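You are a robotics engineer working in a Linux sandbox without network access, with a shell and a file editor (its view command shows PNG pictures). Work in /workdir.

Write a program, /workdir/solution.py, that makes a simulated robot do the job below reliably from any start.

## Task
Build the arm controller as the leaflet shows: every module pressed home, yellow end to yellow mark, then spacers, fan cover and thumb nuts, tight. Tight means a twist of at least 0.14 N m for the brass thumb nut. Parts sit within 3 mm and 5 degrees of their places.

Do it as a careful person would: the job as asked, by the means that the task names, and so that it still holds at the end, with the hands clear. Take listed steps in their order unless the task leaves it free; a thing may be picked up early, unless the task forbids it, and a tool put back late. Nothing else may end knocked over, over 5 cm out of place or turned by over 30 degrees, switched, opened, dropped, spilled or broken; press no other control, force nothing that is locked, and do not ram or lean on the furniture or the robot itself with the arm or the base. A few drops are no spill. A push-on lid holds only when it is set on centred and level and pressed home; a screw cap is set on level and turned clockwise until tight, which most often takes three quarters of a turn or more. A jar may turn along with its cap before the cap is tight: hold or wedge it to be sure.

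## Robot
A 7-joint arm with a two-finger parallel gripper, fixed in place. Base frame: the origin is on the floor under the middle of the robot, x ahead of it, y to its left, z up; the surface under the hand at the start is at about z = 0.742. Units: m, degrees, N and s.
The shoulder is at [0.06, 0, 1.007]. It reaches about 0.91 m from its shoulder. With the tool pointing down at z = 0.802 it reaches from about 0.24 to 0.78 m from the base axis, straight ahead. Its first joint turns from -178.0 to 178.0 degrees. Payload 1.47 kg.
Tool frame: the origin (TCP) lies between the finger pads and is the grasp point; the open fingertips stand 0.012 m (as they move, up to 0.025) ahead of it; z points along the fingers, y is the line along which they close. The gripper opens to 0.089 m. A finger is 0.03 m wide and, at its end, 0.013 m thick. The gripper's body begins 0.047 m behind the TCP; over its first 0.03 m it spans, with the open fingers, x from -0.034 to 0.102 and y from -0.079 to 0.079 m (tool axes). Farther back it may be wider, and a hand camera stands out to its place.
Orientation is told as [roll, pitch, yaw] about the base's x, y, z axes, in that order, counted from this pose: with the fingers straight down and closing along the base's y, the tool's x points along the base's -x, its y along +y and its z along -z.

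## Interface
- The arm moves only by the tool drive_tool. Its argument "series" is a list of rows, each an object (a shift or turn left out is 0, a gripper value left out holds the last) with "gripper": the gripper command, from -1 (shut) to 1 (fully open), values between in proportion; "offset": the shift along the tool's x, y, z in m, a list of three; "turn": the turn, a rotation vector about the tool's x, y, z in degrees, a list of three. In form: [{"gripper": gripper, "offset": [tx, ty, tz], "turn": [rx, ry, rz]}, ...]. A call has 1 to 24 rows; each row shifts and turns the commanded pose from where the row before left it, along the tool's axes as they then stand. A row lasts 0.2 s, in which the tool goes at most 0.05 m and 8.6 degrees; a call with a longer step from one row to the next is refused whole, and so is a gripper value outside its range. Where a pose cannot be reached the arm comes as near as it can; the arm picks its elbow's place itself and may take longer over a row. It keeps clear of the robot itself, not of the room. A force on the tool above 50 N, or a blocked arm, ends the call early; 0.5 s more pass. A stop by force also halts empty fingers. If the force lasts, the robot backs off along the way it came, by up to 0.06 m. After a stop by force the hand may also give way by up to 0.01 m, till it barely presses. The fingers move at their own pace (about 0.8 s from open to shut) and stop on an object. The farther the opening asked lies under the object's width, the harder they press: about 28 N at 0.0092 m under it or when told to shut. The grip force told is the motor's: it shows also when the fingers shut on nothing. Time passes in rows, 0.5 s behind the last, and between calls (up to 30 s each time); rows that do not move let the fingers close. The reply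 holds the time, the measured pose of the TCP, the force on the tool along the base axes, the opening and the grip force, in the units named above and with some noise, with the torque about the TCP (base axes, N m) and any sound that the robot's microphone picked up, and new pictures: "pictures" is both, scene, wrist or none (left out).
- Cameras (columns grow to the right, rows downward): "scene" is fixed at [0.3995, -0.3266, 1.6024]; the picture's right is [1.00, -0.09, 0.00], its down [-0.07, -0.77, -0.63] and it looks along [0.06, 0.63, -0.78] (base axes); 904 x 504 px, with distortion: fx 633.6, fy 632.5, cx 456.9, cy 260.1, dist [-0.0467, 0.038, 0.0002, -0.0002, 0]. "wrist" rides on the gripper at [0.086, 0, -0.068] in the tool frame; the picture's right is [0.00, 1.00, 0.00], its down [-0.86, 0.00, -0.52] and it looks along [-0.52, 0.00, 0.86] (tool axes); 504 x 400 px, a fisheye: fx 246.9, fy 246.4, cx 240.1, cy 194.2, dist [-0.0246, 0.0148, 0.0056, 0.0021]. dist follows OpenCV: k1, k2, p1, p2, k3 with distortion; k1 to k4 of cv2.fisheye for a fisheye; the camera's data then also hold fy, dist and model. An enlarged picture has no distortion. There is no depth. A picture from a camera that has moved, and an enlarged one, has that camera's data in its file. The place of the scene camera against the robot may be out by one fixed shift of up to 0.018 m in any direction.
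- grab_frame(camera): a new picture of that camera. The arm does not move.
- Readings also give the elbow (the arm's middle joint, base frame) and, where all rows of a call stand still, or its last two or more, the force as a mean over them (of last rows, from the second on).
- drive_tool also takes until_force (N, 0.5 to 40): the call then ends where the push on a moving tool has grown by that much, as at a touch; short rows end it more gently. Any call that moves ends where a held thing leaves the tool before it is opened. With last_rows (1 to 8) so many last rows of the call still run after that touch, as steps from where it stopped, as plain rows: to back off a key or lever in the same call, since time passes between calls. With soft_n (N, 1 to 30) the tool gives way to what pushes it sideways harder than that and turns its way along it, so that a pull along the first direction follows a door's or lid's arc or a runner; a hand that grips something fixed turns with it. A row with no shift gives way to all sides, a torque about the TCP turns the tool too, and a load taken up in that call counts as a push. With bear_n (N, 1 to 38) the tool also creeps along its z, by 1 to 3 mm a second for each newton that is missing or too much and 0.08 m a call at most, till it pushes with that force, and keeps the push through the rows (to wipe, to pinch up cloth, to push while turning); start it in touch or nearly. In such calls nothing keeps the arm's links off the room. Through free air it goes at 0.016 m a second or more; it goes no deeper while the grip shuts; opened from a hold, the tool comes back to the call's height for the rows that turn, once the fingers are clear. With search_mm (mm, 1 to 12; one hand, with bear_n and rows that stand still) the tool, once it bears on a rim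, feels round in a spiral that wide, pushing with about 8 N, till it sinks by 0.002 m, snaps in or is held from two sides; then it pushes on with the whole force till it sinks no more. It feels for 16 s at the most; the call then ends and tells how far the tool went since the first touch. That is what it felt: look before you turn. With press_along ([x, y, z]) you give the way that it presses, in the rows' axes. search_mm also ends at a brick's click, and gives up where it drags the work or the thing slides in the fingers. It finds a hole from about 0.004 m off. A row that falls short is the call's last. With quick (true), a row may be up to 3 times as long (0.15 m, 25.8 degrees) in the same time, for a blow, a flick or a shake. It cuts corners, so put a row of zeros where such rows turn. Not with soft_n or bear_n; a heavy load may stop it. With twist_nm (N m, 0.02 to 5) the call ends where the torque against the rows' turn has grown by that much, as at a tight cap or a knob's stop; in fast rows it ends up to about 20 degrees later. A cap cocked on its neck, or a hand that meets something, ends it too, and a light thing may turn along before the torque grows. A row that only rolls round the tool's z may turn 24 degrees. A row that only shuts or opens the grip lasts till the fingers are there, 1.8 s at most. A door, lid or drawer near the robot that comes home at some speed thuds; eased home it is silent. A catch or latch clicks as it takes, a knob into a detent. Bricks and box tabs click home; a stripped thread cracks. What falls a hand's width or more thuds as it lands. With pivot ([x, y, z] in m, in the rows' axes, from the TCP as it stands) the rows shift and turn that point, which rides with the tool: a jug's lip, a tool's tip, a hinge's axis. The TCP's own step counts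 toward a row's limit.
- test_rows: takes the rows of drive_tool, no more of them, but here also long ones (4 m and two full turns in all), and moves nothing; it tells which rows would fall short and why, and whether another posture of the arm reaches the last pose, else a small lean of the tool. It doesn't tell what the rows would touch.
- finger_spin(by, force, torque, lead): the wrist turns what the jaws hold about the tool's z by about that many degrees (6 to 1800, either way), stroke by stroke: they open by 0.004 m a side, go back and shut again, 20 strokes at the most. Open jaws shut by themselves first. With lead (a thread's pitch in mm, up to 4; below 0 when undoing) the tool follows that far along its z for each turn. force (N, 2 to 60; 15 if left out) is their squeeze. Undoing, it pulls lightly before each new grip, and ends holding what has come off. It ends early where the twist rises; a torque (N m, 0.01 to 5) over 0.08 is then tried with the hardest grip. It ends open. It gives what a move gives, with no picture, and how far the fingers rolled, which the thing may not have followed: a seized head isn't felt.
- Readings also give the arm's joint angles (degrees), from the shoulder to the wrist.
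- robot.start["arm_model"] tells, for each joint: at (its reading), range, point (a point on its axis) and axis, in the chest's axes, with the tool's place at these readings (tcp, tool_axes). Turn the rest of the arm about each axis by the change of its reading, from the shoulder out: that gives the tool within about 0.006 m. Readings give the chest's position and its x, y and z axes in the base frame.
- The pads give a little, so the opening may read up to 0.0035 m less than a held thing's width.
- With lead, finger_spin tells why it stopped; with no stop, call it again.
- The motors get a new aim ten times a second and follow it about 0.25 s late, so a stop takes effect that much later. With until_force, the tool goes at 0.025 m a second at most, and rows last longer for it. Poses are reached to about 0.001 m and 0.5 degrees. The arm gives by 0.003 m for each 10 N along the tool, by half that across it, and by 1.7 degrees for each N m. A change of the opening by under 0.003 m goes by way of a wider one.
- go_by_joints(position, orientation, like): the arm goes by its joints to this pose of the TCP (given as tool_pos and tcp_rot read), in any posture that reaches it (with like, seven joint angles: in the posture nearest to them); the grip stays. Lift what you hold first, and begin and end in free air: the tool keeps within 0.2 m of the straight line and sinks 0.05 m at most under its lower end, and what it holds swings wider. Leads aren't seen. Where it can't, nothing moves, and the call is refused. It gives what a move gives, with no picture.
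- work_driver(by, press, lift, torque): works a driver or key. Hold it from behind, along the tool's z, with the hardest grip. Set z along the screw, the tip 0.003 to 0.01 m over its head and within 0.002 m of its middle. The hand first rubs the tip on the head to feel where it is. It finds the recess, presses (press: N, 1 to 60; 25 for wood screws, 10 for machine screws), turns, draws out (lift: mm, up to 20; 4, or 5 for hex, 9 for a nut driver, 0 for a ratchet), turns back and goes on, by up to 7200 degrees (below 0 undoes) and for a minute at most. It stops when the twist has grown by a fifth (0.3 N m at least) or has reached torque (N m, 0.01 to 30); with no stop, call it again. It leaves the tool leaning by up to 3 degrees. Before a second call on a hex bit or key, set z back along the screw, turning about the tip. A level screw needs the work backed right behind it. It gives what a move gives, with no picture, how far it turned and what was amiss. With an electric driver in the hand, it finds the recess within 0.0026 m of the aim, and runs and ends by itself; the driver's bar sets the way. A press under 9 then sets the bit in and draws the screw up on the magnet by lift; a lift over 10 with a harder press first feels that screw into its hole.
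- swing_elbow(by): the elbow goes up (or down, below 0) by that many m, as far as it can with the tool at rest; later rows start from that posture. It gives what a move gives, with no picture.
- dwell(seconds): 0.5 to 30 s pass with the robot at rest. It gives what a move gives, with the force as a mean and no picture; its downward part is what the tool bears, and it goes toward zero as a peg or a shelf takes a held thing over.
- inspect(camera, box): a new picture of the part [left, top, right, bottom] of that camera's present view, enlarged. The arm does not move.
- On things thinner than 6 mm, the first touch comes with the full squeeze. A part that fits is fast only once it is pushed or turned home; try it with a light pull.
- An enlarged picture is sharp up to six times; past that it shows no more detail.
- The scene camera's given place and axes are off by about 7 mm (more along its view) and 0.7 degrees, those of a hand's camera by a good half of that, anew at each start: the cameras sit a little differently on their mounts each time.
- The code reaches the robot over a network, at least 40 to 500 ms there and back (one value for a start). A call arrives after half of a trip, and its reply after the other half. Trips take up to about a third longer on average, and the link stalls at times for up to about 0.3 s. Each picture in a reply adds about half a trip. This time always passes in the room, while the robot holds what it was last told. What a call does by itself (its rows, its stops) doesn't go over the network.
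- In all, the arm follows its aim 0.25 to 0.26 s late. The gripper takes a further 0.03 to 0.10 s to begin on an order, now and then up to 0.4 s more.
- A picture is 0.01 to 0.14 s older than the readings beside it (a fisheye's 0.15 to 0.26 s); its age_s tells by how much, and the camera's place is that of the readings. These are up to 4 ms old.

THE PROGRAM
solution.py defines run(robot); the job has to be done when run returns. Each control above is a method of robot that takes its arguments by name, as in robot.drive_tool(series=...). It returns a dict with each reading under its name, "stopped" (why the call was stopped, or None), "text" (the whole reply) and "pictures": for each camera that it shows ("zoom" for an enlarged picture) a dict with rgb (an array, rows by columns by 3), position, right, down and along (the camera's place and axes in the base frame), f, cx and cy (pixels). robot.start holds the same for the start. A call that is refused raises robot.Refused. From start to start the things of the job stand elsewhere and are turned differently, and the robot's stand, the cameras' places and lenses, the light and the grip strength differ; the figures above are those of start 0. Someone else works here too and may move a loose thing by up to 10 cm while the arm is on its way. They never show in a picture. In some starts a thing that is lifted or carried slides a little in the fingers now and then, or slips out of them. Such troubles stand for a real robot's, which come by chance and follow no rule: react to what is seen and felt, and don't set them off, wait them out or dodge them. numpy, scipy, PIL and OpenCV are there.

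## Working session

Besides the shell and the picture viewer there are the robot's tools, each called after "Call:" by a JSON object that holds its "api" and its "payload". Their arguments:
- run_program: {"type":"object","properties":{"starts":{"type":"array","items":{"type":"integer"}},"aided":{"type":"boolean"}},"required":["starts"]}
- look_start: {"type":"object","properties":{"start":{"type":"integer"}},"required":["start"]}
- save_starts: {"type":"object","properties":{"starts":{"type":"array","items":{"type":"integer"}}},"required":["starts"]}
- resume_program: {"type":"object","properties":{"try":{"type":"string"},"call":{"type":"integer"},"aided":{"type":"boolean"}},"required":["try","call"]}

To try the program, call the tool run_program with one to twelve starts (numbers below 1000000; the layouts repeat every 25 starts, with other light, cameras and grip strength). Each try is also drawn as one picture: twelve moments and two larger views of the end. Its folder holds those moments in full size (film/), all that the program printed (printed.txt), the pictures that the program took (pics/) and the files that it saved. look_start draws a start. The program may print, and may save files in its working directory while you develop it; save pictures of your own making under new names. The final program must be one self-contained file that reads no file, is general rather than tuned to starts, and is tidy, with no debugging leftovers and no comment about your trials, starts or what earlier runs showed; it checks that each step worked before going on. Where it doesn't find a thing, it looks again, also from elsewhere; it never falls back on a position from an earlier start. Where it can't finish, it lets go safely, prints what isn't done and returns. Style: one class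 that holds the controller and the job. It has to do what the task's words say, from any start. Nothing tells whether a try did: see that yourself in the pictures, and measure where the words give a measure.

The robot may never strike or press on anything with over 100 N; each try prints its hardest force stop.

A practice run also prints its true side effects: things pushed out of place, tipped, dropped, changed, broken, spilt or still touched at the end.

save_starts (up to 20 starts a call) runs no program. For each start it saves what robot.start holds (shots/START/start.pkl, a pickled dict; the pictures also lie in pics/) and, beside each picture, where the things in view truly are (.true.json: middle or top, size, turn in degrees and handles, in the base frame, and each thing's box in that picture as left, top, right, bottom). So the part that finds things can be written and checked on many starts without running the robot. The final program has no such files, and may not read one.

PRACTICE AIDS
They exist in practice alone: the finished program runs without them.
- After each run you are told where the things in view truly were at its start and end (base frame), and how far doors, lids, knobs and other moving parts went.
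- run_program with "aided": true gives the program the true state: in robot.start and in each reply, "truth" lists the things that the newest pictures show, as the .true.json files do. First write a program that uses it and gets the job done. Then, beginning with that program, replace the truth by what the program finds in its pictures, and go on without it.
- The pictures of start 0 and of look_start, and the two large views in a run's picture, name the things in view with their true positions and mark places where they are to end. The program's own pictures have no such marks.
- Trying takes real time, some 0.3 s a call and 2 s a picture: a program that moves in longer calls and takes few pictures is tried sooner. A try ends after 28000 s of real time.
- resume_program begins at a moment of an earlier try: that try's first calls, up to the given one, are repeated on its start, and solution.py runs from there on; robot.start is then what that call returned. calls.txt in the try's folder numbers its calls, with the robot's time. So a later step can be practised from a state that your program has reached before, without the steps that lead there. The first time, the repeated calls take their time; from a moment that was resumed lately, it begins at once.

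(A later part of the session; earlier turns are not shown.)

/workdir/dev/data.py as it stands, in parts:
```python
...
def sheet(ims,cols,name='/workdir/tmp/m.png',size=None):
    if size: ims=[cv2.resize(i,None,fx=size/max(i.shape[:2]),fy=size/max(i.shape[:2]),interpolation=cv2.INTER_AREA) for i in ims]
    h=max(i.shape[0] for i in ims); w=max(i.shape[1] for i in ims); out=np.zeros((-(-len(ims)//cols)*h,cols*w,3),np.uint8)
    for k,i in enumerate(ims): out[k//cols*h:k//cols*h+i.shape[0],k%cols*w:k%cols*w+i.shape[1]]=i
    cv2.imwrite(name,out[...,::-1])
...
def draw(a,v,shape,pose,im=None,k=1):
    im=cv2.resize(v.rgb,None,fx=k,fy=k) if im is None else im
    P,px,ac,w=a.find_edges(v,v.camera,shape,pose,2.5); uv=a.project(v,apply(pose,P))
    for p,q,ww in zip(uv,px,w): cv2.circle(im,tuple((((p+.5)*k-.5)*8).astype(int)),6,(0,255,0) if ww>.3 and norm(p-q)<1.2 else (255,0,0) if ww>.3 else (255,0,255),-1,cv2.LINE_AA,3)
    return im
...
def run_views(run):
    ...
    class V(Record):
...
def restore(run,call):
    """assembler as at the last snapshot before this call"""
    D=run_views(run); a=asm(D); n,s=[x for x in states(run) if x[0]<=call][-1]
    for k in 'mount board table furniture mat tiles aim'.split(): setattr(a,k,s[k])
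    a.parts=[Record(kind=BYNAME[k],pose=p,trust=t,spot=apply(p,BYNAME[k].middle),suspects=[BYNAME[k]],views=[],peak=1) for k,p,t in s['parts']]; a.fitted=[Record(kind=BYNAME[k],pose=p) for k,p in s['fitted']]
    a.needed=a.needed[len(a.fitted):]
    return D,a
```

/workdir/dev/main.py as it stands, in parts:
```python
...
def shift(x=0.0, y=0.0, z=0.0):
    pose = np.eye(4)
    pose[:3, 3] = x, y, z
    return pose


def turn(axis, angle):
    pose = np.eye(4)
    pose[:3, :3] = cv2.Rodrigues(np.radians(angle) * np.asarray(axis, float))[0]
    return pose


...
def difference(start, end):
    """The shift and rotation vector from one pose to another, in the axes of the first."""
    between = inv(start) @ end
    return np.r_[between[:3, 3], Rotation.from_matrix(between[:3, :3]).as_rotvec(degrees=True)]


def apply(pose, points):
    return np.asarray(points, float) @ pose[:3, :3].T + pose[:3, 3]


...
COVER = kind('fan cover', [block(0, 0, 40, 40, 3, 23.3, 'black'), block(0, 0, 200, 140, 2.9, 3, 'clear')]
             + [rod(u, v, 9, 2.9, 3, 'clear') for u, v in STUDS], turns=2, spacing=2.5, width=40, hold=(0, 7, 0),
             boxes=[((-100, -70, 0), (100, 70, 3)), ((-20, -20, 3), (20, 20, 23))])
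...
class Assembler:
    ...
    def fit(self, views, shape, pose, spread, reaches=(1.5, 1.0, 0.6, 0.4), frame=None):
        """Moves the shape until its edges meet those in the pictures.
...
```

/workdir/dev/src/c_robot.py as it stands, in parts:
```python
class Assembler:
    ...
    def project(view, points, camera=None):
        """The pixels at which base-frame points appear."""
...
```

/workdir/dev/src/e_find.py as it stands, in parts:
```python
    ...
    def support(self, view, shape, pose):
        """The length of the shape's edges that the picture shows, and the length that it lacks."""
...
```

```bash
cd /workdir; cat dev/dev.py dev/inj.py dev/data.py dev/ed.py tmp/f.sh dev/x1.py; ls runs
```

```text
"""Development runner: the real program with a trace."""
import os; os.environ['OMP_NUM_THREADS']=os.environ['OPENBLAS_NUM_THREADS']='1'
import sys; sys.path.insert(0,'/workdir/dev')
import pickle, traceback, time
import main
from main import *
from trace import Trace
cv2.setNumThreads(1)
def f(x,n=1): return np.round(np.asarray(x,float),n).tolist()
class Dev(Assembler):
    def __init__(s,robot):
        s.tr=Trace(robot); s.views=[]; s.depth=0; super().__init__(s.tr)
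    def uv(s,p): return f(apply(inv(s.board),p),0)
    def say(s,p): return f'{p.kind.name[:9]}@{s.uv(middle(p))[:2]} y{heading((inv(s.board)@p.pose)[:,0]):.0f}'+(f' up{p.pose[2,2]:.2f}' if p.pose[2,2]<.999 else '')+(f' m{p.quality:.2f}' if hasattr(p,'quality') else '')+(f' t{p.trust:.2f}' if hasattr(p,'trust') else '')
    def look(s,*a,**k):
        v=super().look(*a,**k); v.call=len(s.tr.log)
        s.views.append(dict({k:x for k,x in vars(v).items() if k!='rgb'},caller=[x.name for x in traceback.extract_stack()[-2::-1][:6]],held=None if s.held is None else (s.held.kind.name,s.held.grip),done=len(s.fitted),board=s.board,truth=s.tr.log[-1].get('truth')))
        return v
    def fit(s,views,shape,pose,*a,**k):
        r=super().fit(views,shape,pose,*a,**k); c=sys._getframe(1).f_code.co_name
        if c not in('verify','fitted'): s.tr.note('fit',c,shape.name,'q%.2f'%r[2],f(difference(pose,r[0]),2))
        return r
    def verify(s,view,sheet,shape,pose,*a,**k):
        r=super().verify(view,sheet,shape,pose,*a,**k); c=sys._getframe(1).f_code.co_name
        if c!='refined': s.tr.note('verify',c,s.say(r),f(difference(pose,r.pose),2))
        return r
    def sightings(s,*a,**k):
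        r=super().sightings(*a,**k); s.tr.note('seen',[s.say(p) for p in r if p.trust>.55]); return r
    def plan_moving(s,p):
        r=super().plan_moving(p); s.tr.note('moving',s.say(p),r and f'{f(r.stance,0)} room {r.room:.0f} w {r.width:.0f} fall {r.fall:.1f} up {r.final[2,2]:.2f}'); return r
    def fit_part(s,shape):
        s.tr.note('=====',len(s.fitted),shape.name); s.snap()
        try: return super().fit_part(shape)
        except s.mishaps as e: s.tr.note('!!!!!',e); raise
    def sink(s,seat,force):
        s.tr.note('miss',f((s.tool@s.held.grip)[:3,3]-seat[:3,3],2))
        try: return super().sink(seat,force)
        finally: s.tr.note('sunk',f((s.tool@s.held.grip)[:3,3]-seat[:3,3],2),s.clicked)
    def press_home(s,seat):
        super().press_home(seat); s.tr.note('pressed',f(s.height_over(seat),2))
    def screw_on(s,seat):
        s.tr.note('miss',f((s.tool@s.held.grip)[:3,3]-seat[:3,3],2))
        try: return super().screw_on(seat)
        finally: s.held and s.tr.note('screwed',f((s.tool@s.held.grip)[:3,3]-seat[:3,3],2))
    def study(s,p,shape):
        r=super().study(p,shape); s.tr.note('studied',s.say(r),'q%.2f'%r.quality,'z%.1f'%(apply(r.pose,r.kind.corners)[:,2].min()-s.table),[k.name[:4] for k in r.suspects]); return r
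    def search_board(s,shape):
        r=super().search_board(shape); s.tr.note('board search',r and (s.say(r),'z%.1f'%s.uv(middle(r))[2],'q%.2f'%r.quality)); return r
    def lie_of(s,views,sheets,shapes,point):
        r=super().lie_of(views,sheets,shapes,point)
        if sys._getframe(1).f_code.co_name=='search_board': s.tr.note('vote %.2f'%sys._getframe(1).f_locals['votes'].max(),s.uv(point),s.say(r),'q%.2f'%r.quality)
        return r
    def picture_board(s):
        super().picture_board()
        if s.fitted:
            p=s.fitted[-1]; V=[Record(**{**vars(v),'assembly':v.assembly[:-len(p.kind.boxes)]}) for v in s.board_views]
            F=[Assembler.fit(s,V,p.kind,shift(z=r)@p.pose,(.5,.5,1,1.5,1.5,1.5),(1.2,.8,.5)) for r in (0,2,4)]
            s.tr.note('check',p.kind.name,[(round(q,2),f(difference(p.pose,P)[[2,3,4]])) for P,_,q in F])
    def support(s,*a):
        r=super().support(*a)
        if sys._getframe(2).f_code.co_name=='pick': s.tr.note('support %.2f'%(r[0]/(sum(r)+1)))
        return r
    def measure_grip(s):
        g=s.held.grip; super().measure_grip()
        if g is not s.held.grip: s.tr.note('SLID',f(s.held.grip[2,3]-g[2,3]))
    def snap(s):
        name=lambda k:k.name
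        s.tr.save(False); pickle.dump(dict(views=s.views,mount=s.mount,board=s.board,furniture=s.furniture,mat=s.mat,tiles=s.tiles),open('views.pkl','wb'))
        with open('states.pkl','ab') as o: pickle.dump((len(s.tr.log),dict(mount=s.mount,board=s.board,table=s.table,furniture=s.furniture,mat=s.mat,tiles=s.tiles,aim=s.aim,
            parts=[(p.kind.name,p.pose,p.trust) for p in s.parts],upset=[k.name for k in s.upset],fitted=[(p.kind.name,p.pose) for p in s.fitted])),o)
def run(robot,cls=Dev):
    a=cls(robot)
    try: a.work()
    except Exception as e: print('ENDED',len(a.fitted),repr(e)); a.tr.note(traceback.format_exc())
    finally: a.snap(); a.tr.save(); print('done',len(a.fitted),'t',a.tr.log[-1].get('t'),'cpu',round(time.process_time()))
"""Practice only: opens the fingers now and then while a part is carried, to try the recovery."""
from dev import *
import dev
class Inject(Dev):
    P=0.35; MODES=['board']*4+['hover']*3+['any']*2; BUDGET=4500
    def __init__(s,robot):
        super().__init__(robot); s.rng=np.random.default_rng(int(abs(s.mount).sum()*1e4)%100000); s.mode=None; s.stats=[]
    def call(s,name,**kw):
        rows=kw.get('series')
        if name=='drive_tool' and s.held is not None and s.mode and 'gripper' not in rows[0]:
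            who=[x.name for x in traceback.extract_stack()[-2::-1][:4]]; pose=s.aim
            for k,row in enumerate(rows):
                pose=pose@motion(np.r_[1e3*np.array(row.get('offset',[0,0,0])),row.get('turn',[0,0,0])])
                uv=abs(apply(inv(s.board),pose[:3,3])[:2]); over=(uv<(105,70)).all(); last=who[1]=='hover'
                if last or s.mode=='board' and over and s.rng.random()<.5 or s.mode=='any' and s.rng.random()<.07:
                    cut=[dict(r) for r in rows[:k+1]]; cut[-1]['gripper']=min(1,(s.gap+14)/44.5-1); cut+=[dict(r) for r in rows[k+1:k+2]]
                    s.tr.note('INJECT',s.mode,s.uv(pose[:3,3])); s.mode=None
                    super().call(name,series=cut); r=dict(super().call(name,series=[{'gripper':-1.0}]))
                    if s.gap>4: s.grip(s.gap+7); s.aim=s.tool; s.follow([shift(z=40)@s.aim],step=15); s.grip(0)
                    r['stopped']='injected: the held thing left the tool'; return r
        return super().call(name,**kw)
    def take_step(s,shape,place):
        step=len(s.fitted); t0=len(s.tr.log)
        if time.time()-s.tr.t0>s.BUDGET: raise LookupError('time budget')
        s.mode=mode=s.rng.choice(s.MODES) if s.rng.random()<(1 if shape is COVER else s.P) else None
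        s.why=[]; ok=False
        try: super().take_step(shape,place); ok=True
        finally:
            s.tr.note('RESULT',step,shape.name,mode,ok,s.why); s.stats.append((bool(mode),ok))
            if not ok or len(s.why)>bool(mode): real_print(step,shape.name,mode,'ok' if ok else 'FAILED',s.why[bool(mode):][:6],f'calls {t0}-{len(s.tr.log)}')
    def work(s):
        main.print=lambda *a:s.why.append(a[0][14:58]) if a[0].startswith('Trying') else real_print(*a)
        try: super().work()
        finally: real_print('drops',sum(m for m,o in s.stats),'recovered',sum(m and o for m,o in s.stats))
    def locate(s,shape):
        s.looks=0
        try: return super().locate(shape)
        finally: s.looks=-999
    looks=-999
    def look_over(s,*a,**k):
        s.looks+=1
        if s.looks>26 or time.time()-s.tr.t0>s.BUDGET+900: raise LookupError('search cut short')
        return super().look_over(*a,**k)
real_print=print
def run(robot): dev.run(robot,Inject)
import sys; sys.path.insert(0,'/workdir/dev')
import pickle,glob,cv2,numpy as np
from types import SimpleNamespace as Record
np.set_printoptions(precision=2,suppress=True,linewidth=170)
def load(run):
    D=pickle.load(open(f'{run}/views.pkl','rb')); D['views']=[Record(**dict(v,rgb=cv2.imdecode(v['rgb'],1))) for v in D['views']]; D['start']=int(run.split('start')[1]); return D
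def sheet(ims,cols,name='/workdir/tmp/m.png',size=None):
    if size: ims=[cv2.resize(i,None,fx=size/max(i.shape[:2]),fy=size/max(i.shape[:2]),interpolation=cv2.INTER_AREA) for i in ims]
    h=max(i.shape[0] for i in ims); w=max(i.shape[1] for i in ims); out=np.zeros((-(-len(ims)//cols)*h,cols*w,3),np.uint8)
    for k,i in enumerate(ims): out[k//cols*h:k//cols*h+i.shape[0],k%cols*w:k%cols*w+i.shape[1]]=i
    cv2.imwrite(name,out[...,::-1])
from main import *
def asm(D):
    st=pickle.load(open(f'/workdir/shots/{D["start"]%25}/start.pkl','rb')); a=Assembler(Record(start=st,Refused=KeyError)); a.mount=D['mount']; return a
def draw(a,v,shape,pose,im=None,k=1):
    im=cv2.resize(v.rgb,None,fx=k,fy=k) if im is None else im
    P,px,ac,w=a.find_edges(v,v.camera,shape,pose,2.5); uv=a.project(v,apply(pose,P))
    for p,q,ww in zip(uv,px,w): cv2.circle(im,tuple((((p+.5)*k-.5)*8).astype(int)),6,(0,255,0) if ww>.3 and norm(p-q)<1.2 else (255,0,0) if ww>.3 else (255,0,255),-1,cv2.LINE_AA,3)
    return im
RUNS=sorted(glob.glob('/workdir/runs/01[12]_*'))
def calibrated(r):
    D=load(r); a=asm(D); B,M=pickle.load(open('/workdir/tmp/cal.pkl','rb'))[r]; a.mount=a.mount@M; a.board=B; a.table=742.
    for v in D['views']: v.camera=v.camera@M
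    return D,a
def kind_of(name):
    for k,K in (('red d',RED),('purple d',PURPLE),('teal p',POWER),('black r',RADIO),('blue p',PROCESSOR),('relay',RELAY),('terminal',PLUG),('spacer',SPACER),('thumb',NUT),('fan c',COVER)):
        if k in name: return K
def truths(v):
    return [(K,shift(t['centre'][0]*1e3,t['centre'][1]*1e3,742)@turn(Z,t.get('yaw',0)),t) for t in v.truth or [] for K in [kind_of(t['name'])] if K]
def run_views(run):
    run=run if '/' in run else '/workdir/runs/'+run
    D=pickle.load(open(f'{run}/views.pkl','rb')); D['start']=int(run.split('start')[1])
    fs=[f for f in glob.glob(f'{run}/pics/*.png') if 'scene' not in f and '/000_' not in f]
    import os; fs.sort(key=lambda f:(int(os.path.basename(f).split('_')[0]),'zoom' in f,f))
    if len(fs)!=len(D['views']): print('count differs',len(fs),len(D['views']))
    class V(Record):
        def __getattr__(s,k):
            if k=='rgb': s.rgb=cv2.imread(s.file)[...,::-1].copy(); return s.rgb
            if k=='fingers': return Assembler.fingers(Record(gap=s.gap,tool=s.tool))
            if k=='assembly': s.assembly=np.array([region(s.board,*b) for b in BOARD.boxes]); return s.assembly
            raise AttributeError(k)
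    D['views']=[V(**v,file=f) for v,f in zip(D['views'],fs)]; D['by']={v.call:v for v in D['views']}
    return D
BYNAME={k.name:k for k in KINDS}
def states(run):
    run=run if '/' in run else '/workdir/runs/'+run; out=[]
    with open(run+'/states.pkl','rb') as o:
        while True:
            try: out.append(pickle.load(o))
            except EOFError: return out
def restore(run,call):
    """assembler as at the last snapshot before this call"""
    D=run_views(run); a=asm(D); n,s=[x for x in states(run) if x[0]<=call][-1]
    for k in 'mount board table furniture mat tiles aim'.split(): setattr(a,k,s[k])
    a.parts=[Record(kind=BYNAME[k],pose=p,trust=t,spot=apply(p,BYNAME[k].middle),suspects=[BYNAME[k]],views=[],peak=1) for k,p,t in s['parts']]; a.fitted=[Record(kind=BYNAME[k],pose=p) for k,p in s['fitted']]
    a.needed=a.needed[len(a.fitted):]
    return D,a
def sub(p,a,b,n=1):
    s=open(p).read(); assert s.count(a)==n,(p,a,s.count(a)); open(p,'w').write(s.replace(a,b))
def between(p,a,b,new):
    s=open(p).read(); i=s.index(a); j=s.index(b,i) if b else len(s); open(p,'w').write(s[:i]+new+s[j:])
A,B,C,D,E,F,G,H=[f'/workdir/dev/src/{n}.py' for n in 'a_head b_things c_robot d_fit e_find f_bench g_grasp h_job'.split()]
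f () 
{ 
    python dev/tr.py $1 $2 $3 | grep -v "# support\|# fit pick\|# check\|# seen\|=====" | sed 's/np.float64//g; s/a move ended early: //; s/; the commanded pose.*//' | cut -c1-190 | head -${4:-30};
    echo
}
from dev import *
def run(robot):
    st=pickle.load(open('/workdir/shots/7/start.pkl','rb')); now=robot.start
    class R:
        start={**st,**{k:v for k,v in now.items() if k!='pictures'}}; Refused=robot.Refused
        def __getattr__(s,k): return getattr(robot,k)
    a=Assembler(R()); print('arm_model' in now, list(now.get('pictures') or {}))
    def plug(r): return [t['centre'] for t in r.get('truth') or [] if 'terminal' in t['name']]
    for k in range(3):
        z=a.tool[2,3]; a.aim=a.tool
        stop=a.follow([shift(z=-8)@a.aim],until_force=15); r=a.call('dwell',seconds=.5); print(k,round(a.tool[2,3]-z,2),stop,r['wrist_force'],a.gap,plug(r),a.clicked)
    a.grip(22); a.move(shift(z=80)@a.aim)
    rng=np.random.default_rng(0); base=a.aim; out={0:[],1:[],2:[]}
    for k in range(24):
        goal=shift(*rng.uniform(-90,90,2),0)@base@turn(Z,rng.uniform(-40,40)); mode=k%3
        a.move(shift(z=40)@goal); a.follow([goal],until_force=2.5); ms=[]
        for i in range(5):
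            miss=(goal-a.tool)[:3,3]*(1,1,0); ms.append(norm(miss))
            if i==4: break
            if mode==0: a.follow([shift(*miss)@a.aim],pause=1,until_force=5)
            elif mode==1: a.follow([shift(*miss*.6)@a.aim],pause=1,until_force=5)
            else:
                aim=shift(*miss*(i>0))@a.aim; side=np.cross(Z,goal[:3,3])/norm(goal[:2,3])
                a.follow([shift(*(3*side+4*Z))@aim,aim],pause=1,until_force=5)
        a.follow([shift(z=-9)@a.aim],until_force=20); ms.append(norm((goal-a.tool)[:2,3])); out[mode].append(ms)
    for m in out: print(m); print(np.round(out[m],1)); print(np.mean(out[m],0).round(2))
002_start1
003_start1
004_start1
005_start1
006_start1
007_start1
008_start1
009_start1
010_start10
010_start12
011_start0
011_start2
011_start3
011_start4
011_start5
011_start6
011_start7
011_start8
012_start10
012_start11
012_start12
012_start26
012_start9
013_start0
013_start1
013_start11
013_start2
013_start3
013_start5
014_start25
014_start28
014_start31
014_start32
014_start33
014_start35
015_start26
015_start27
015_start30
015_start36
015_start50
015_start53
016_start100
016_start101
016_start102
016_start104
016_start105
016_start107
016_start109
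016_start112
017_start100
017_start101
017_start102
017_start104
017_start105
017_start107
017_start109
017_start112
018_start125
018_start126
018_start127
018_start129
018_start130
018_start132
018_start134
018_start137
019_start150
019_start151
019_start152
019_start154
019_start155
019_start156
019_start157
019_start159
019_start161
019_start162
020_start157
021_start176
021_start178
021_start179
021_start183
021_start185
021_start187
```

```bash
cd /workdir; . tmp/f.sh; f 021_start187 895 970 45; cat dev/tr.py
```

```text
895 # RESULT 12 spacer hover True ['the spacer has slipped.']
904 # board search None
912 # refused go_by_joints it found no way there; nothing moved
916 # studied spacer@[-169.0, 125.0] y-5 up-0.01 m0.19 t-0.00 q0.19 z7.0 ['spac']
930 # studied spacer@[-244.0, 114.0] y-144 up-1.00 m0.98 t1.18 q0.98 z-0.0 ['spac']
930 # moving spacer@[-244.0, 114.0] y-144 up-1.00 m0.98 t1.18 [-0.0, 0.0, 0.0, 0.0, 3.0, 0.0, 0.0] room 8 w 14 fall 0.0 up -1.00
  TRUE 940 ['spacer@[-244.0, 114.0, 14.0] y-82 tilt0']
  TRUE 941 ['spacer@[-244.0, 114.0, 70.0] y-82 tilt0']
941 # INJECT any [-174.0, 58.0, 83.0]
  TRUE 942 ['spacer@[-176.0, 61.0, 5.0] y179 tilt0']
943 # !!!!! injected: the held thing left the tool
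954 # board search None
966 # studied spacer@[-176.0, 60.0] y-4 up0.01 m0.20 t0.00 q0.20 z6.9 ['spac', 'thum']

# tr.py run from to [all] : condensed trace with truth of kind
import sys,re,pickle,numpy as np
sys.path.insert(0,'/workdir/dev')
from data import *
run='/workdir/runs/'+sys.argv[1]; a,b=int(sys.argv[2]),int(sys.argv[3]); full=len(sys.argv)>4
L=pickle.load(open(run+'/log.pkl','rb')); B=pickle.load(open(run+'/views.pkl','rb'))['board']; n=0; last={}
def tru(n):
    out=[]
    for t in L[n-1].get('truth') or []:
        K=kind_of(t['name']); 
        if K is None: continue
        p=apply(inv(B),np.array(t['centre'])*1e3); key=(K.name,)+tuple((p/2).round())
        if all(k!=K.name or norm(q-p)>2.5 for k,q in seen): 
            seen.append((K.name,p))
            if n>=a: out.append(f"{K.name[:9]}@{p.round(0).tolist()} y{wrap(t.get('yaw',0)-heading(B[:,0])):.0f} tilt{t.get('tilt',0)}")
    return out
seen=[]
for l in open(run+'/trace.txt'):
    m=re.match(r'(\d+) ',l)
    if m:
        n=int(m[1]); t=tru(n)
        if t and a<=n<=b: print('  TRUE',n,t)
    if a<=n<=b and (full or (l[0]=='#' and not l.startswith(('# fit measure','# seen []')) ) or 'STOP' in l and 'as much as was asked' not in l or 'thud' in l): print((f'{n} ' if l[0]=='#' else '')+l.rstrip()[:230])
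```

```bash
cd /workdir; cat > /tmp/v.py <<'E'
import sys; sys.path.insert(0,'/workdir/dev')
from data import *
run=sys.argv[1]; lo,hi=int(sys.argv[2]),int(sys.argv[3]); cols=int(sys.argv[4]) if len(sys.argv)>4 else 4; size=int(sys.argv[5]) if len(sys.argv)>5 else 330
D=run_views(run); ims=[]
for v in D['views']:
    if lo<=v.call<=hi:
        im=cv2.resize(v.rgb,(size,size*v.rgb.shape[0]//v.rgb.shape[1]),interpolation=cv2.INTER_AREA); cv2.putText(im,f'{v.call} {v.caller[1][:9]} {v.caller[2][:9]}',(3,14),0,.45,(255,255,0),1); ims.append(im)
sheet(ims,cols); print(len(ims))
E
cp /tmp/v.py tmp/v.py; python tmp/v.py 021_start187 904 966 5 300
```

```text
16
```

View /workdir/tmp/m.png

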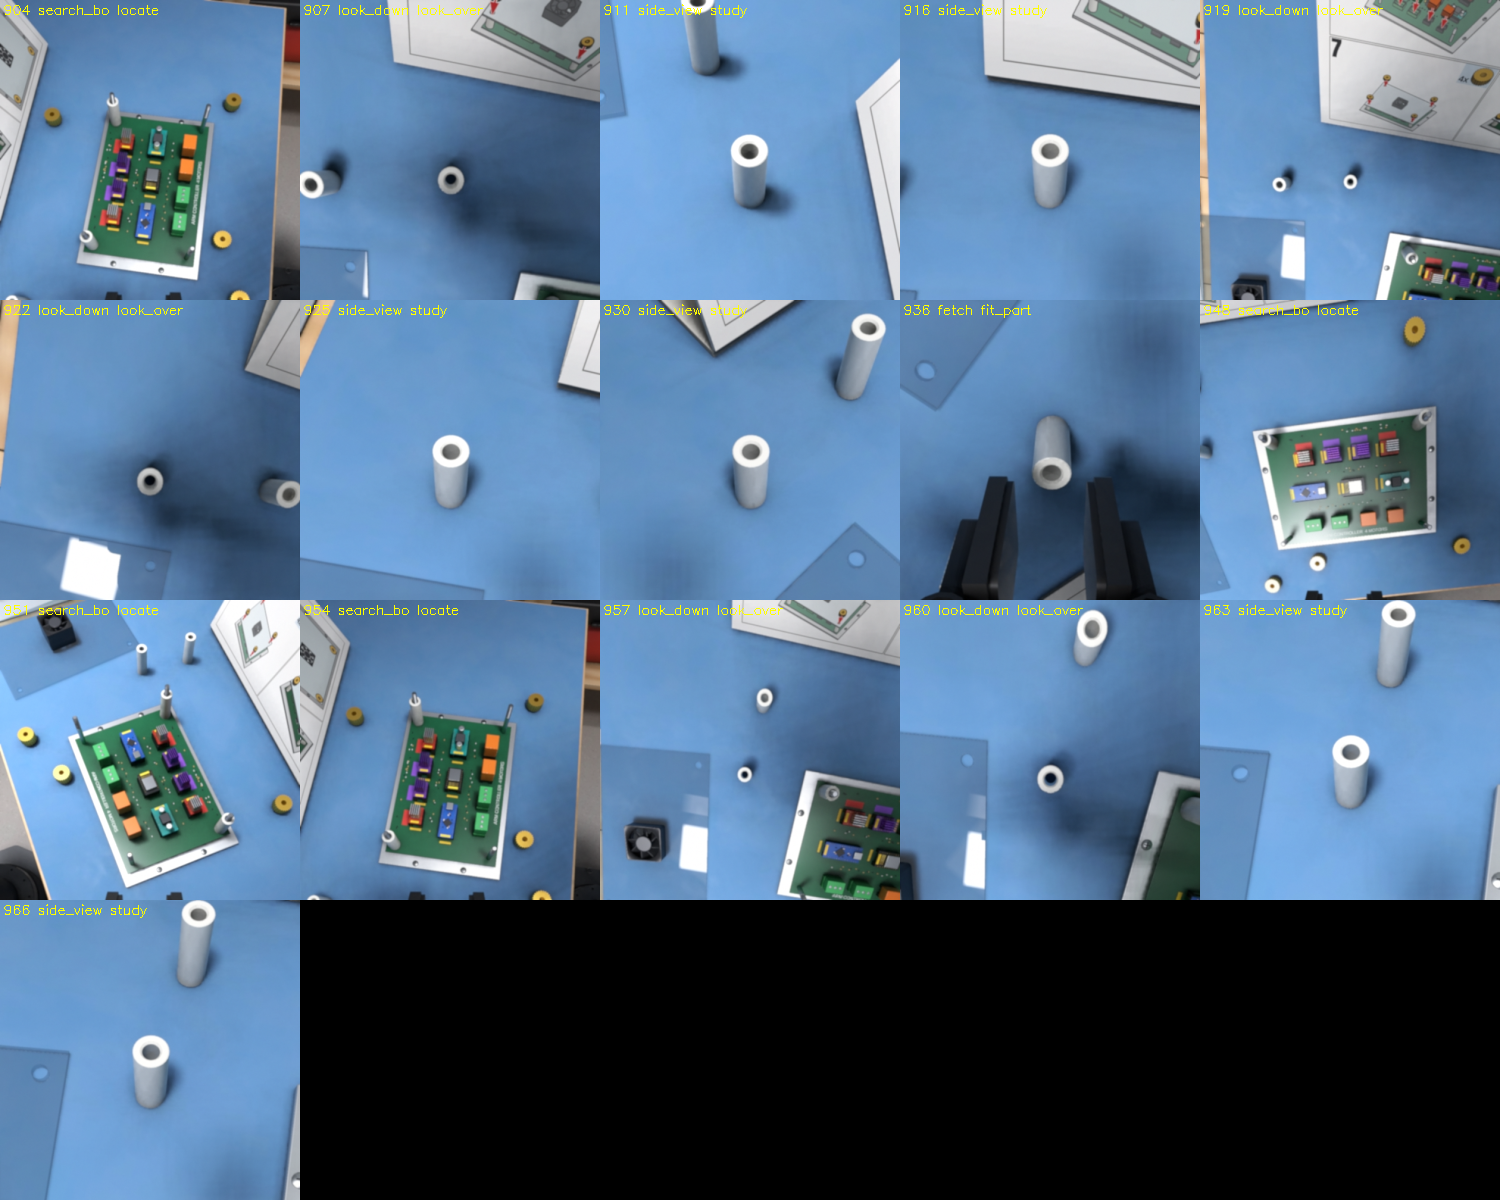

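```bash
cd /workdir; . tmp/f.sh; f 021_start178 1195 1250 25; f 021_start176 920 975 25; python tmp/v.py 021_start176 927 970 4 380; cp tmp/m.png tmp/m1.png; python tmp/v.py 021_start178 1204 1247 4 380
```

```text
  TRUE 1200 ['fan cover@[-249.0, -18.0, 9.0] y79 tilt0']
  TRUE 1201 ['fan cover@[-249.0, -19.0, 65.0] y79 tilt0']
  TRUE 1202 ['fan cover@[0.0, -0.0, 75.0] y0 tilt0']
1204 # INJECT hover [0.0, 0.0, 76.0]
  TRUE 1205 ['fan cover@[-0.0, 0.0, 43.0] y0 tilt0']
1210 # !!!!! the fan cover has slipped
1229 # vote 2.86 [-12.0, 12.0, 54.0] fan cover@[-4.0, 3.0] y79 up0.03 m0.47 t0.59 q0.47
1238 # vote 2.86 [-12.0, 12.0, 54.0] fan cover@[5.0, 2.0] y-20 up0.33 m0.52 t0.63 q0.52
1247 # vote 2.86 [-12.0, 12.0, 54.0] fan cover@[-1.0, 1.0] y4 m0.57 t0.69 q0.57
1247 # board search None

  TRUE 923 ['fan cover@[-218.0, -25.0, 11.0] y90 tilt0']
  TRUE 924 ['fan cover@[-220.0, -25.0, 65.0] y90 tilt0']
  TRUE 925 ['fan cover@[-1.0, -2.0, 74.0] y0 tilt0']
927 # INJECT hover [-0.0, 0.0, 75.0]
  TRUE 928 ['fan cover@[3.0, 2.0, 54.0] y-2 tilt0']
  TRUE 929 ['fan cover@[3.0, -0.0, 54.0] y0 tilt0']
933 # !!!!! the fan cover has slipped
952 # vote 2.88 [21.0, 15.0, 15.0] fan cover@[7.0, 6.0] y-91 up0.01 m0.39 t0.49 q0.39
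961 # vote 2.88 [21.0, 15.0, 15.0] fan cover@[4.0, 6.0] y-1 up0.98 m0.63 t0.73 q0.63
970 # vote 2.88 [21.0, 15.0, 15.0] fan cover@[7.0, 7.0] y177 up0.94 m0.55 t0.65 q0.55
970 # board search ('fan cover@[4.0, 6.0] y-1 up0.98 m0.63 t0.73', 'z11.0', 'q0.63')
970 # RESULT 15 fan cover hover False ['the fan cover has slipped.']
970 # Traceback (most recent call last):
970 # real 2170 cpu 596

13
13
```

View /workdir/tmp/m1.png

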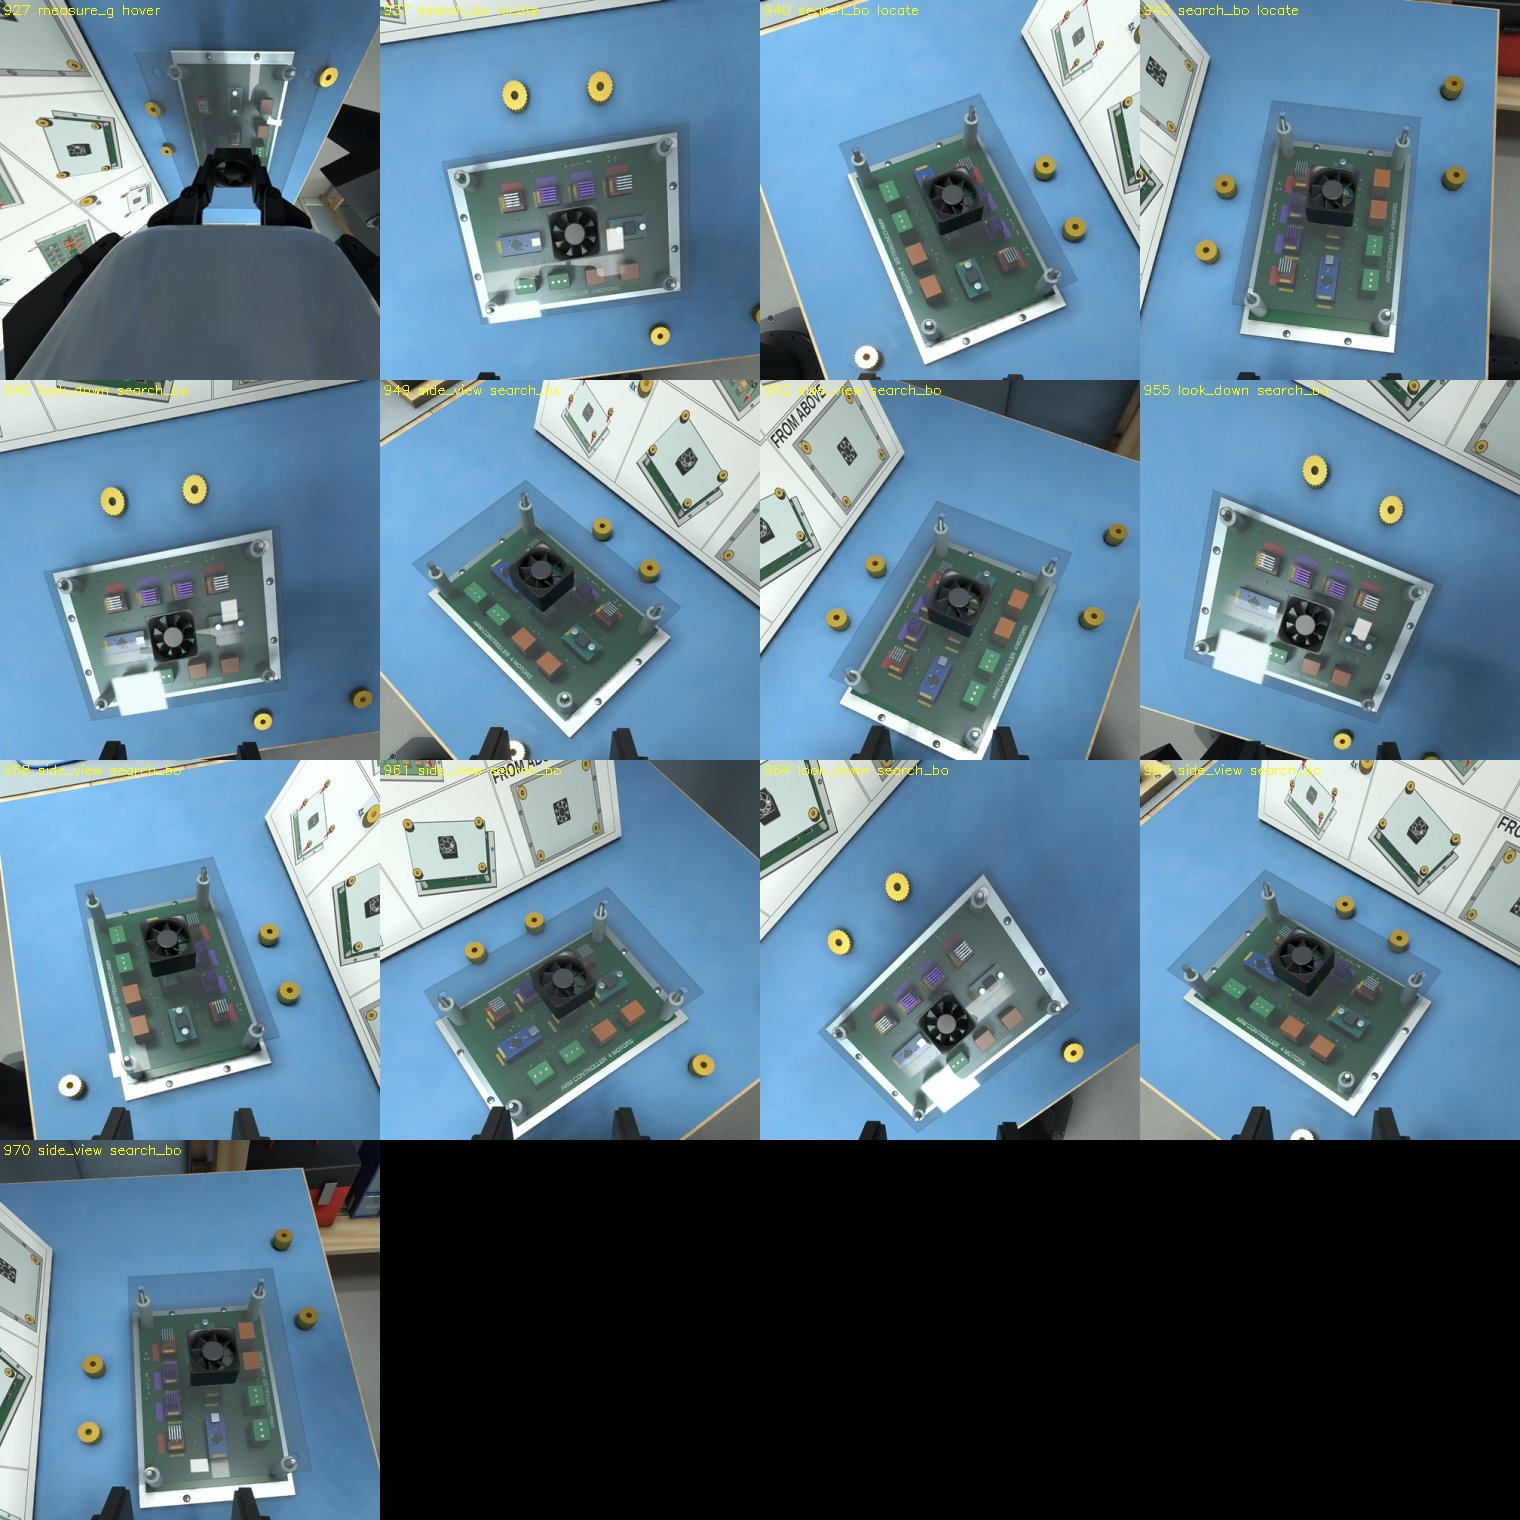

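```bash
cd /workdir; python dev/tr.py 021_start183 600 760 | grep -v "# support\|# fit pick\|# check" | sed 's/np.float64//g' | cut -c1-230 | head -50; python tmp/v.py 021_start183 621 690 5 300; ls runs/021_start183; head -c 900 runs/021_start183/calls.txt
```

```text
601 # board search None
604 # seen ['orange re@[213.0, -56.0] y66 m0.96 t1.39', 'black rad@[273.0, -80.0] y49 m0.96 t1.26']
611 # studied black rad@[273.0, -80.0] y49 m0.92 t1.05 q0.92 z0.9 ['blac', 'blue', 'gree', 'spac']
  TRUE 620 ['black rad@[273.0, -79.0, 5.0] y49 tilt0']
621 # INJECT board [94.0, -11.0, 82.0]
  TRUE 622 ['black rad@[177.0, -30.0, -3.0] y-130 tilt170', 'green plu@[193.0, -46.0, -4.0] y-119 tilt90']
623 # !!!!! a move ended early: injected: the held thing left the tool
625 # ===== 5 black radio module
634 # board search None
637 # seen ['orange re@[124.0, -130.0] y83 m0.99 t1.39', 'spacer@[137.0, 37.0] y42 m0.95 t1.45', 'black rad@[175.0, -29.0] y-129 m0.76 t0.80', 'thumb nut@[69.0, 114.0] y47 m0.91 t1.41', 'blue proc@[186.0, 27.0] y-163 m0.80 t1.17',
640 # seen ['orange re@[124.0, -131.0] y83 m0.80 t1.14', 'thumb nut@[-32.0, -141.0] y45 m0.84 t1.21', 'orange re@[212.0, -56.0] y65 m0.93 t1.28', 'spacer@[138.0, 36.0] y44 m0.84 t1.34', 'black rad@[175.0, -30.0] y-129 m0.78 t0.82'
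643 # seen ['black rad@[177.0, -29.0] y53 m0.74 t0.78', 'spacer@[138.0, 36.0] y43 m0.93 t1.43', 'thumb nut@[70.0, 114.0] y48 m1.00 t1.50', 'orange re@[213.0, -56.0] y64 m0.65 t0.80', 'blue proc@[186.0, 27.0] y-163 m0.86 t1.20', 'g
646 # seen ['thumb nut@[-33.0, -140.0] y45 m0.89 t1.39', 'spacer@[-119.0, 26.0] y46 m0.83 t1.33', 'blue proc@[-160.0, -171.0] y-180 m0.53 t0.68']
649 # seen ['spacer@[-119.0, 26.0] y45 m0.67 t1.17', 'thumb nut@[-196.0, 110.0] y48 m0.84 t1.34']
652 # seen ['black rad@[177.0, -29.0] y-128 m0.68 t0.69', 'orange re@[213.0, -56.0] y66 m0.97 t1.26', 'blue proc@[186.0, 27.0] y-163 m0.82 t1.14', 'green plu@[194.0, -47.0] y61 m0.51 t0.77']
655 # seen ['thumb nut@[245.0, 132.0] y45 m0.90 t1.40', 'spacer@[138.0, 36.0] y46 m0.79 t1.29', 'green plu@[315.0, 121.0] y67 m0.74 t1.20', 'blue proc@[186.0, 27.0] y-163 m0.98 t1.23']
658 # seen ['fan cover@[-232.0, -43.0] y94 m0.76 t1.23', 'blue proc@[-194.0, -85.0] y180 m0.50 t0.59']
661 # seen ['thumb nut@[-196.0, 110.0] y47 m0.86 t1.36', 'spacer@[-287.0, 114.0] y44 m0.97 t1.47', 'spacer@[-243.0, 226.0] y47 m0.81 t1.31', 'blue proc@[-281.0, 9.0] y0 m0.51 t0.60']
664 # seen ['green plu@[315.0, 121.0] y67 m0.81 t1.27', 'blue proc@[346.0, 125.0] y91 m0.31 t0.60']
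667 # seen ['thumb nut@[-33.0, -141.0] y48 m0.87 t1.36']
676 # seen ['spacer@[-243.0, 226.0] y42 m0.87 t1.37']
679 # seen ['orange re@[124.0, -131.0] y81 m0.88 t1.31']
687 # studied black rad@[192.0, -177.0] y180 up-1.00 m0.20 t0.00 q0.20 z-0.3 ['blac', 'red ', 'purp', 'teal', 'blue', 'oran']
699 # studied blue proc@[-285.0, -20.0] y-125 up0.06 m0.07 t-0.00 q0.07 z-0.3 ['blac', 'blue']
702 # seen ['fan cover@[-233.0, -44.0] y94 m0.79 t1.21']
710 # studied blue proc@[-290.0, -68.0] y132 up0.30 m0.07 t-0.00 q0.07 z-0.2 ['blac', 'blue']
724 # studied black rad@[348.0, 237.0] y-31 up-0.03 m0.16 t0.00 q0.16 z-0.4 ['blac', 'blue', 'spac']
727 # seen ['thumb nut@[-33.0, -141.0] y44 m0.91 t1.41']
730 # seen ['orange re@[124.0, -131.0] y81 m0.82 t1.25']
733 # seen ['blue proc@[-292.0, -175.0] y179 m0.36 t0.56']
741 # studied black rad@[-277.0, -112.0] y-59 up0.33 m0.07 t-0.00 q0.07 z-0.0 ['blac', 'blue']
750 # seen ['orange re@[124.0, -131.0] y81 m0.88 t1.19']
753 # seen ['orange re@[124.0, -131.0] y81 m0.85 t1.28', 'blue proc@[48.0, -178.0] y179 m0.38 t0.64']
756 # seen ['thumb nut@[-32.0, -141.0] y31 m0.94 t1.41']
756 # RESULT 5 black radio module board False ['a move ended early: injected: the held thing']
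757 # real 2051 cpu 658
20
calls.txt
film
film.png
log.pkl
pics
printed.txt
solution.py
states.pkl
trace.txt
views.pkl
1 0.2 s grab_frame
2 4.2 s go_by_joints
3 5.4 s dwell
4 5.5 s grab_frame
5 5.8 s inspect
6 9.0 s go_by_joints
7 10.1 s dwell
8 10.4 s inspect
9 16.2 s go_by_joints
10 17.4 s dwell
11 17.6 s inspect
12 21.9 s go_by_joints
13 23.1 s dwell
14 23.2 s inspect
15 25.9 s go_by_joints
16 27.0 s dwell
17 27.2 s inspect
18 30.8 s go_by_joints
19 32.0 s dwell
20 32.1 s inspect
21 35.1 s go_by_joints
22 36.3 s dwell
23 36.5 s inspect
24 41.2 s go_by_joints
25 42.4 s dwell
26 42.6 s inspect
27 47.0 s go_by_joints
28 48.2 s dwell
29 48.3 s inspect
30 53.3 s go_by_joints
31 54.5 s dwell
32 54.6 s inspect
33 57.9 s go_by_joints
34 59.0 s dwell
35 59.1 s inspect
36 62.5 s go_by_joints
37 63.7 s dwell
38 64.0 s inspect
39 67.3 s go_by_joints
40 68.5 s dwell
41 68.6 s inspect
42 72.8 s go_by_joints
43 74.0 s dwell
44 74.1 s inspect
45 77.1 s go_by_joints
46 78.3 s dwell
47 78.4 s inspect
48 82.0 s go_by_jo
```

View /workdir/tmp/m.png

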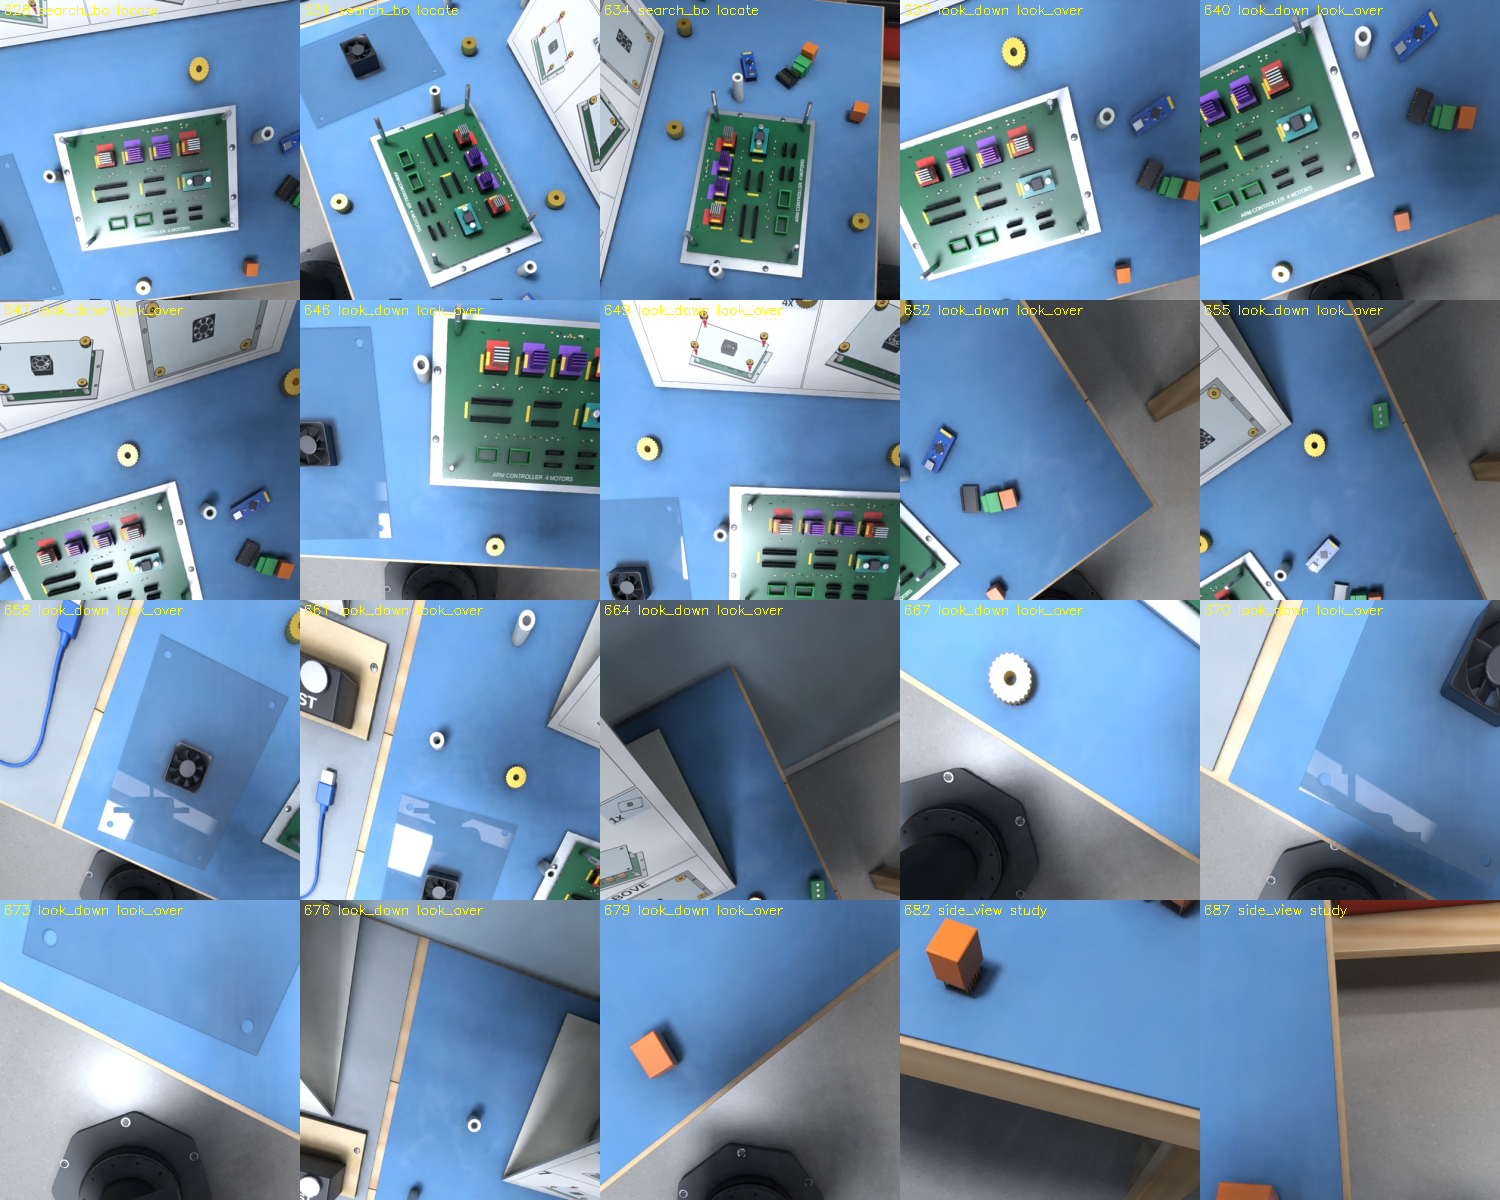

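```bash
cd /workdir; cat > tmp/c1.py <<'E'
import sys,time; sys.path.insert(0,'/workdir/dev')
from data import *
for run,calls,true in (('021_start176',(946,949,952),(3,0,41.5,0)),('021_start178',(1223,1226,1229),(0,0,32,0))):
    D,a=restore(run,calls[0]); V=[D['by'][c] for c in calls]
    P=a.board@shift(*true[:3])@turn(Z,true[3])
    P2,_,q=a.fit(V,COVER,P,(2,2,2,2,2,2),(3,2,1.5,1,.6,.5)); met,lack=np.sum([a.support(v,COVER,P2) for v in V],0)
    print(run,difference(P,P2),q,met,lack,met/(met+lack))
    if run.endswith('176'):
        ims=[draw(a,v,COVER,P2) for v in V]; 
        v=V[0]; c=a.project(v,apply(P2,(0,0,23))).astype(int); ims.append(cv2.resize(v.rgb[c[1]-75:c[1]+75,c[0]-75:c[0]+75],v.rgb.shape[1::-1],interpolation=cv2.INTER_CUBIC))
        sheet(ims,2,size=700)
E
python tmp/c1.py
```

```text
021_start176 [-0.56 -0.39  0.65 -0.04 -0.07 -0.14] 0.79063386 1264.5965196490288 132.40348035097122 0.9052229918747522
021_start178 [-0.15 -0.52  0.06  0.03  0.09  0.33] 0.8511168 1342.0117394700646 49.98826052993536 0.9640888932974603
```

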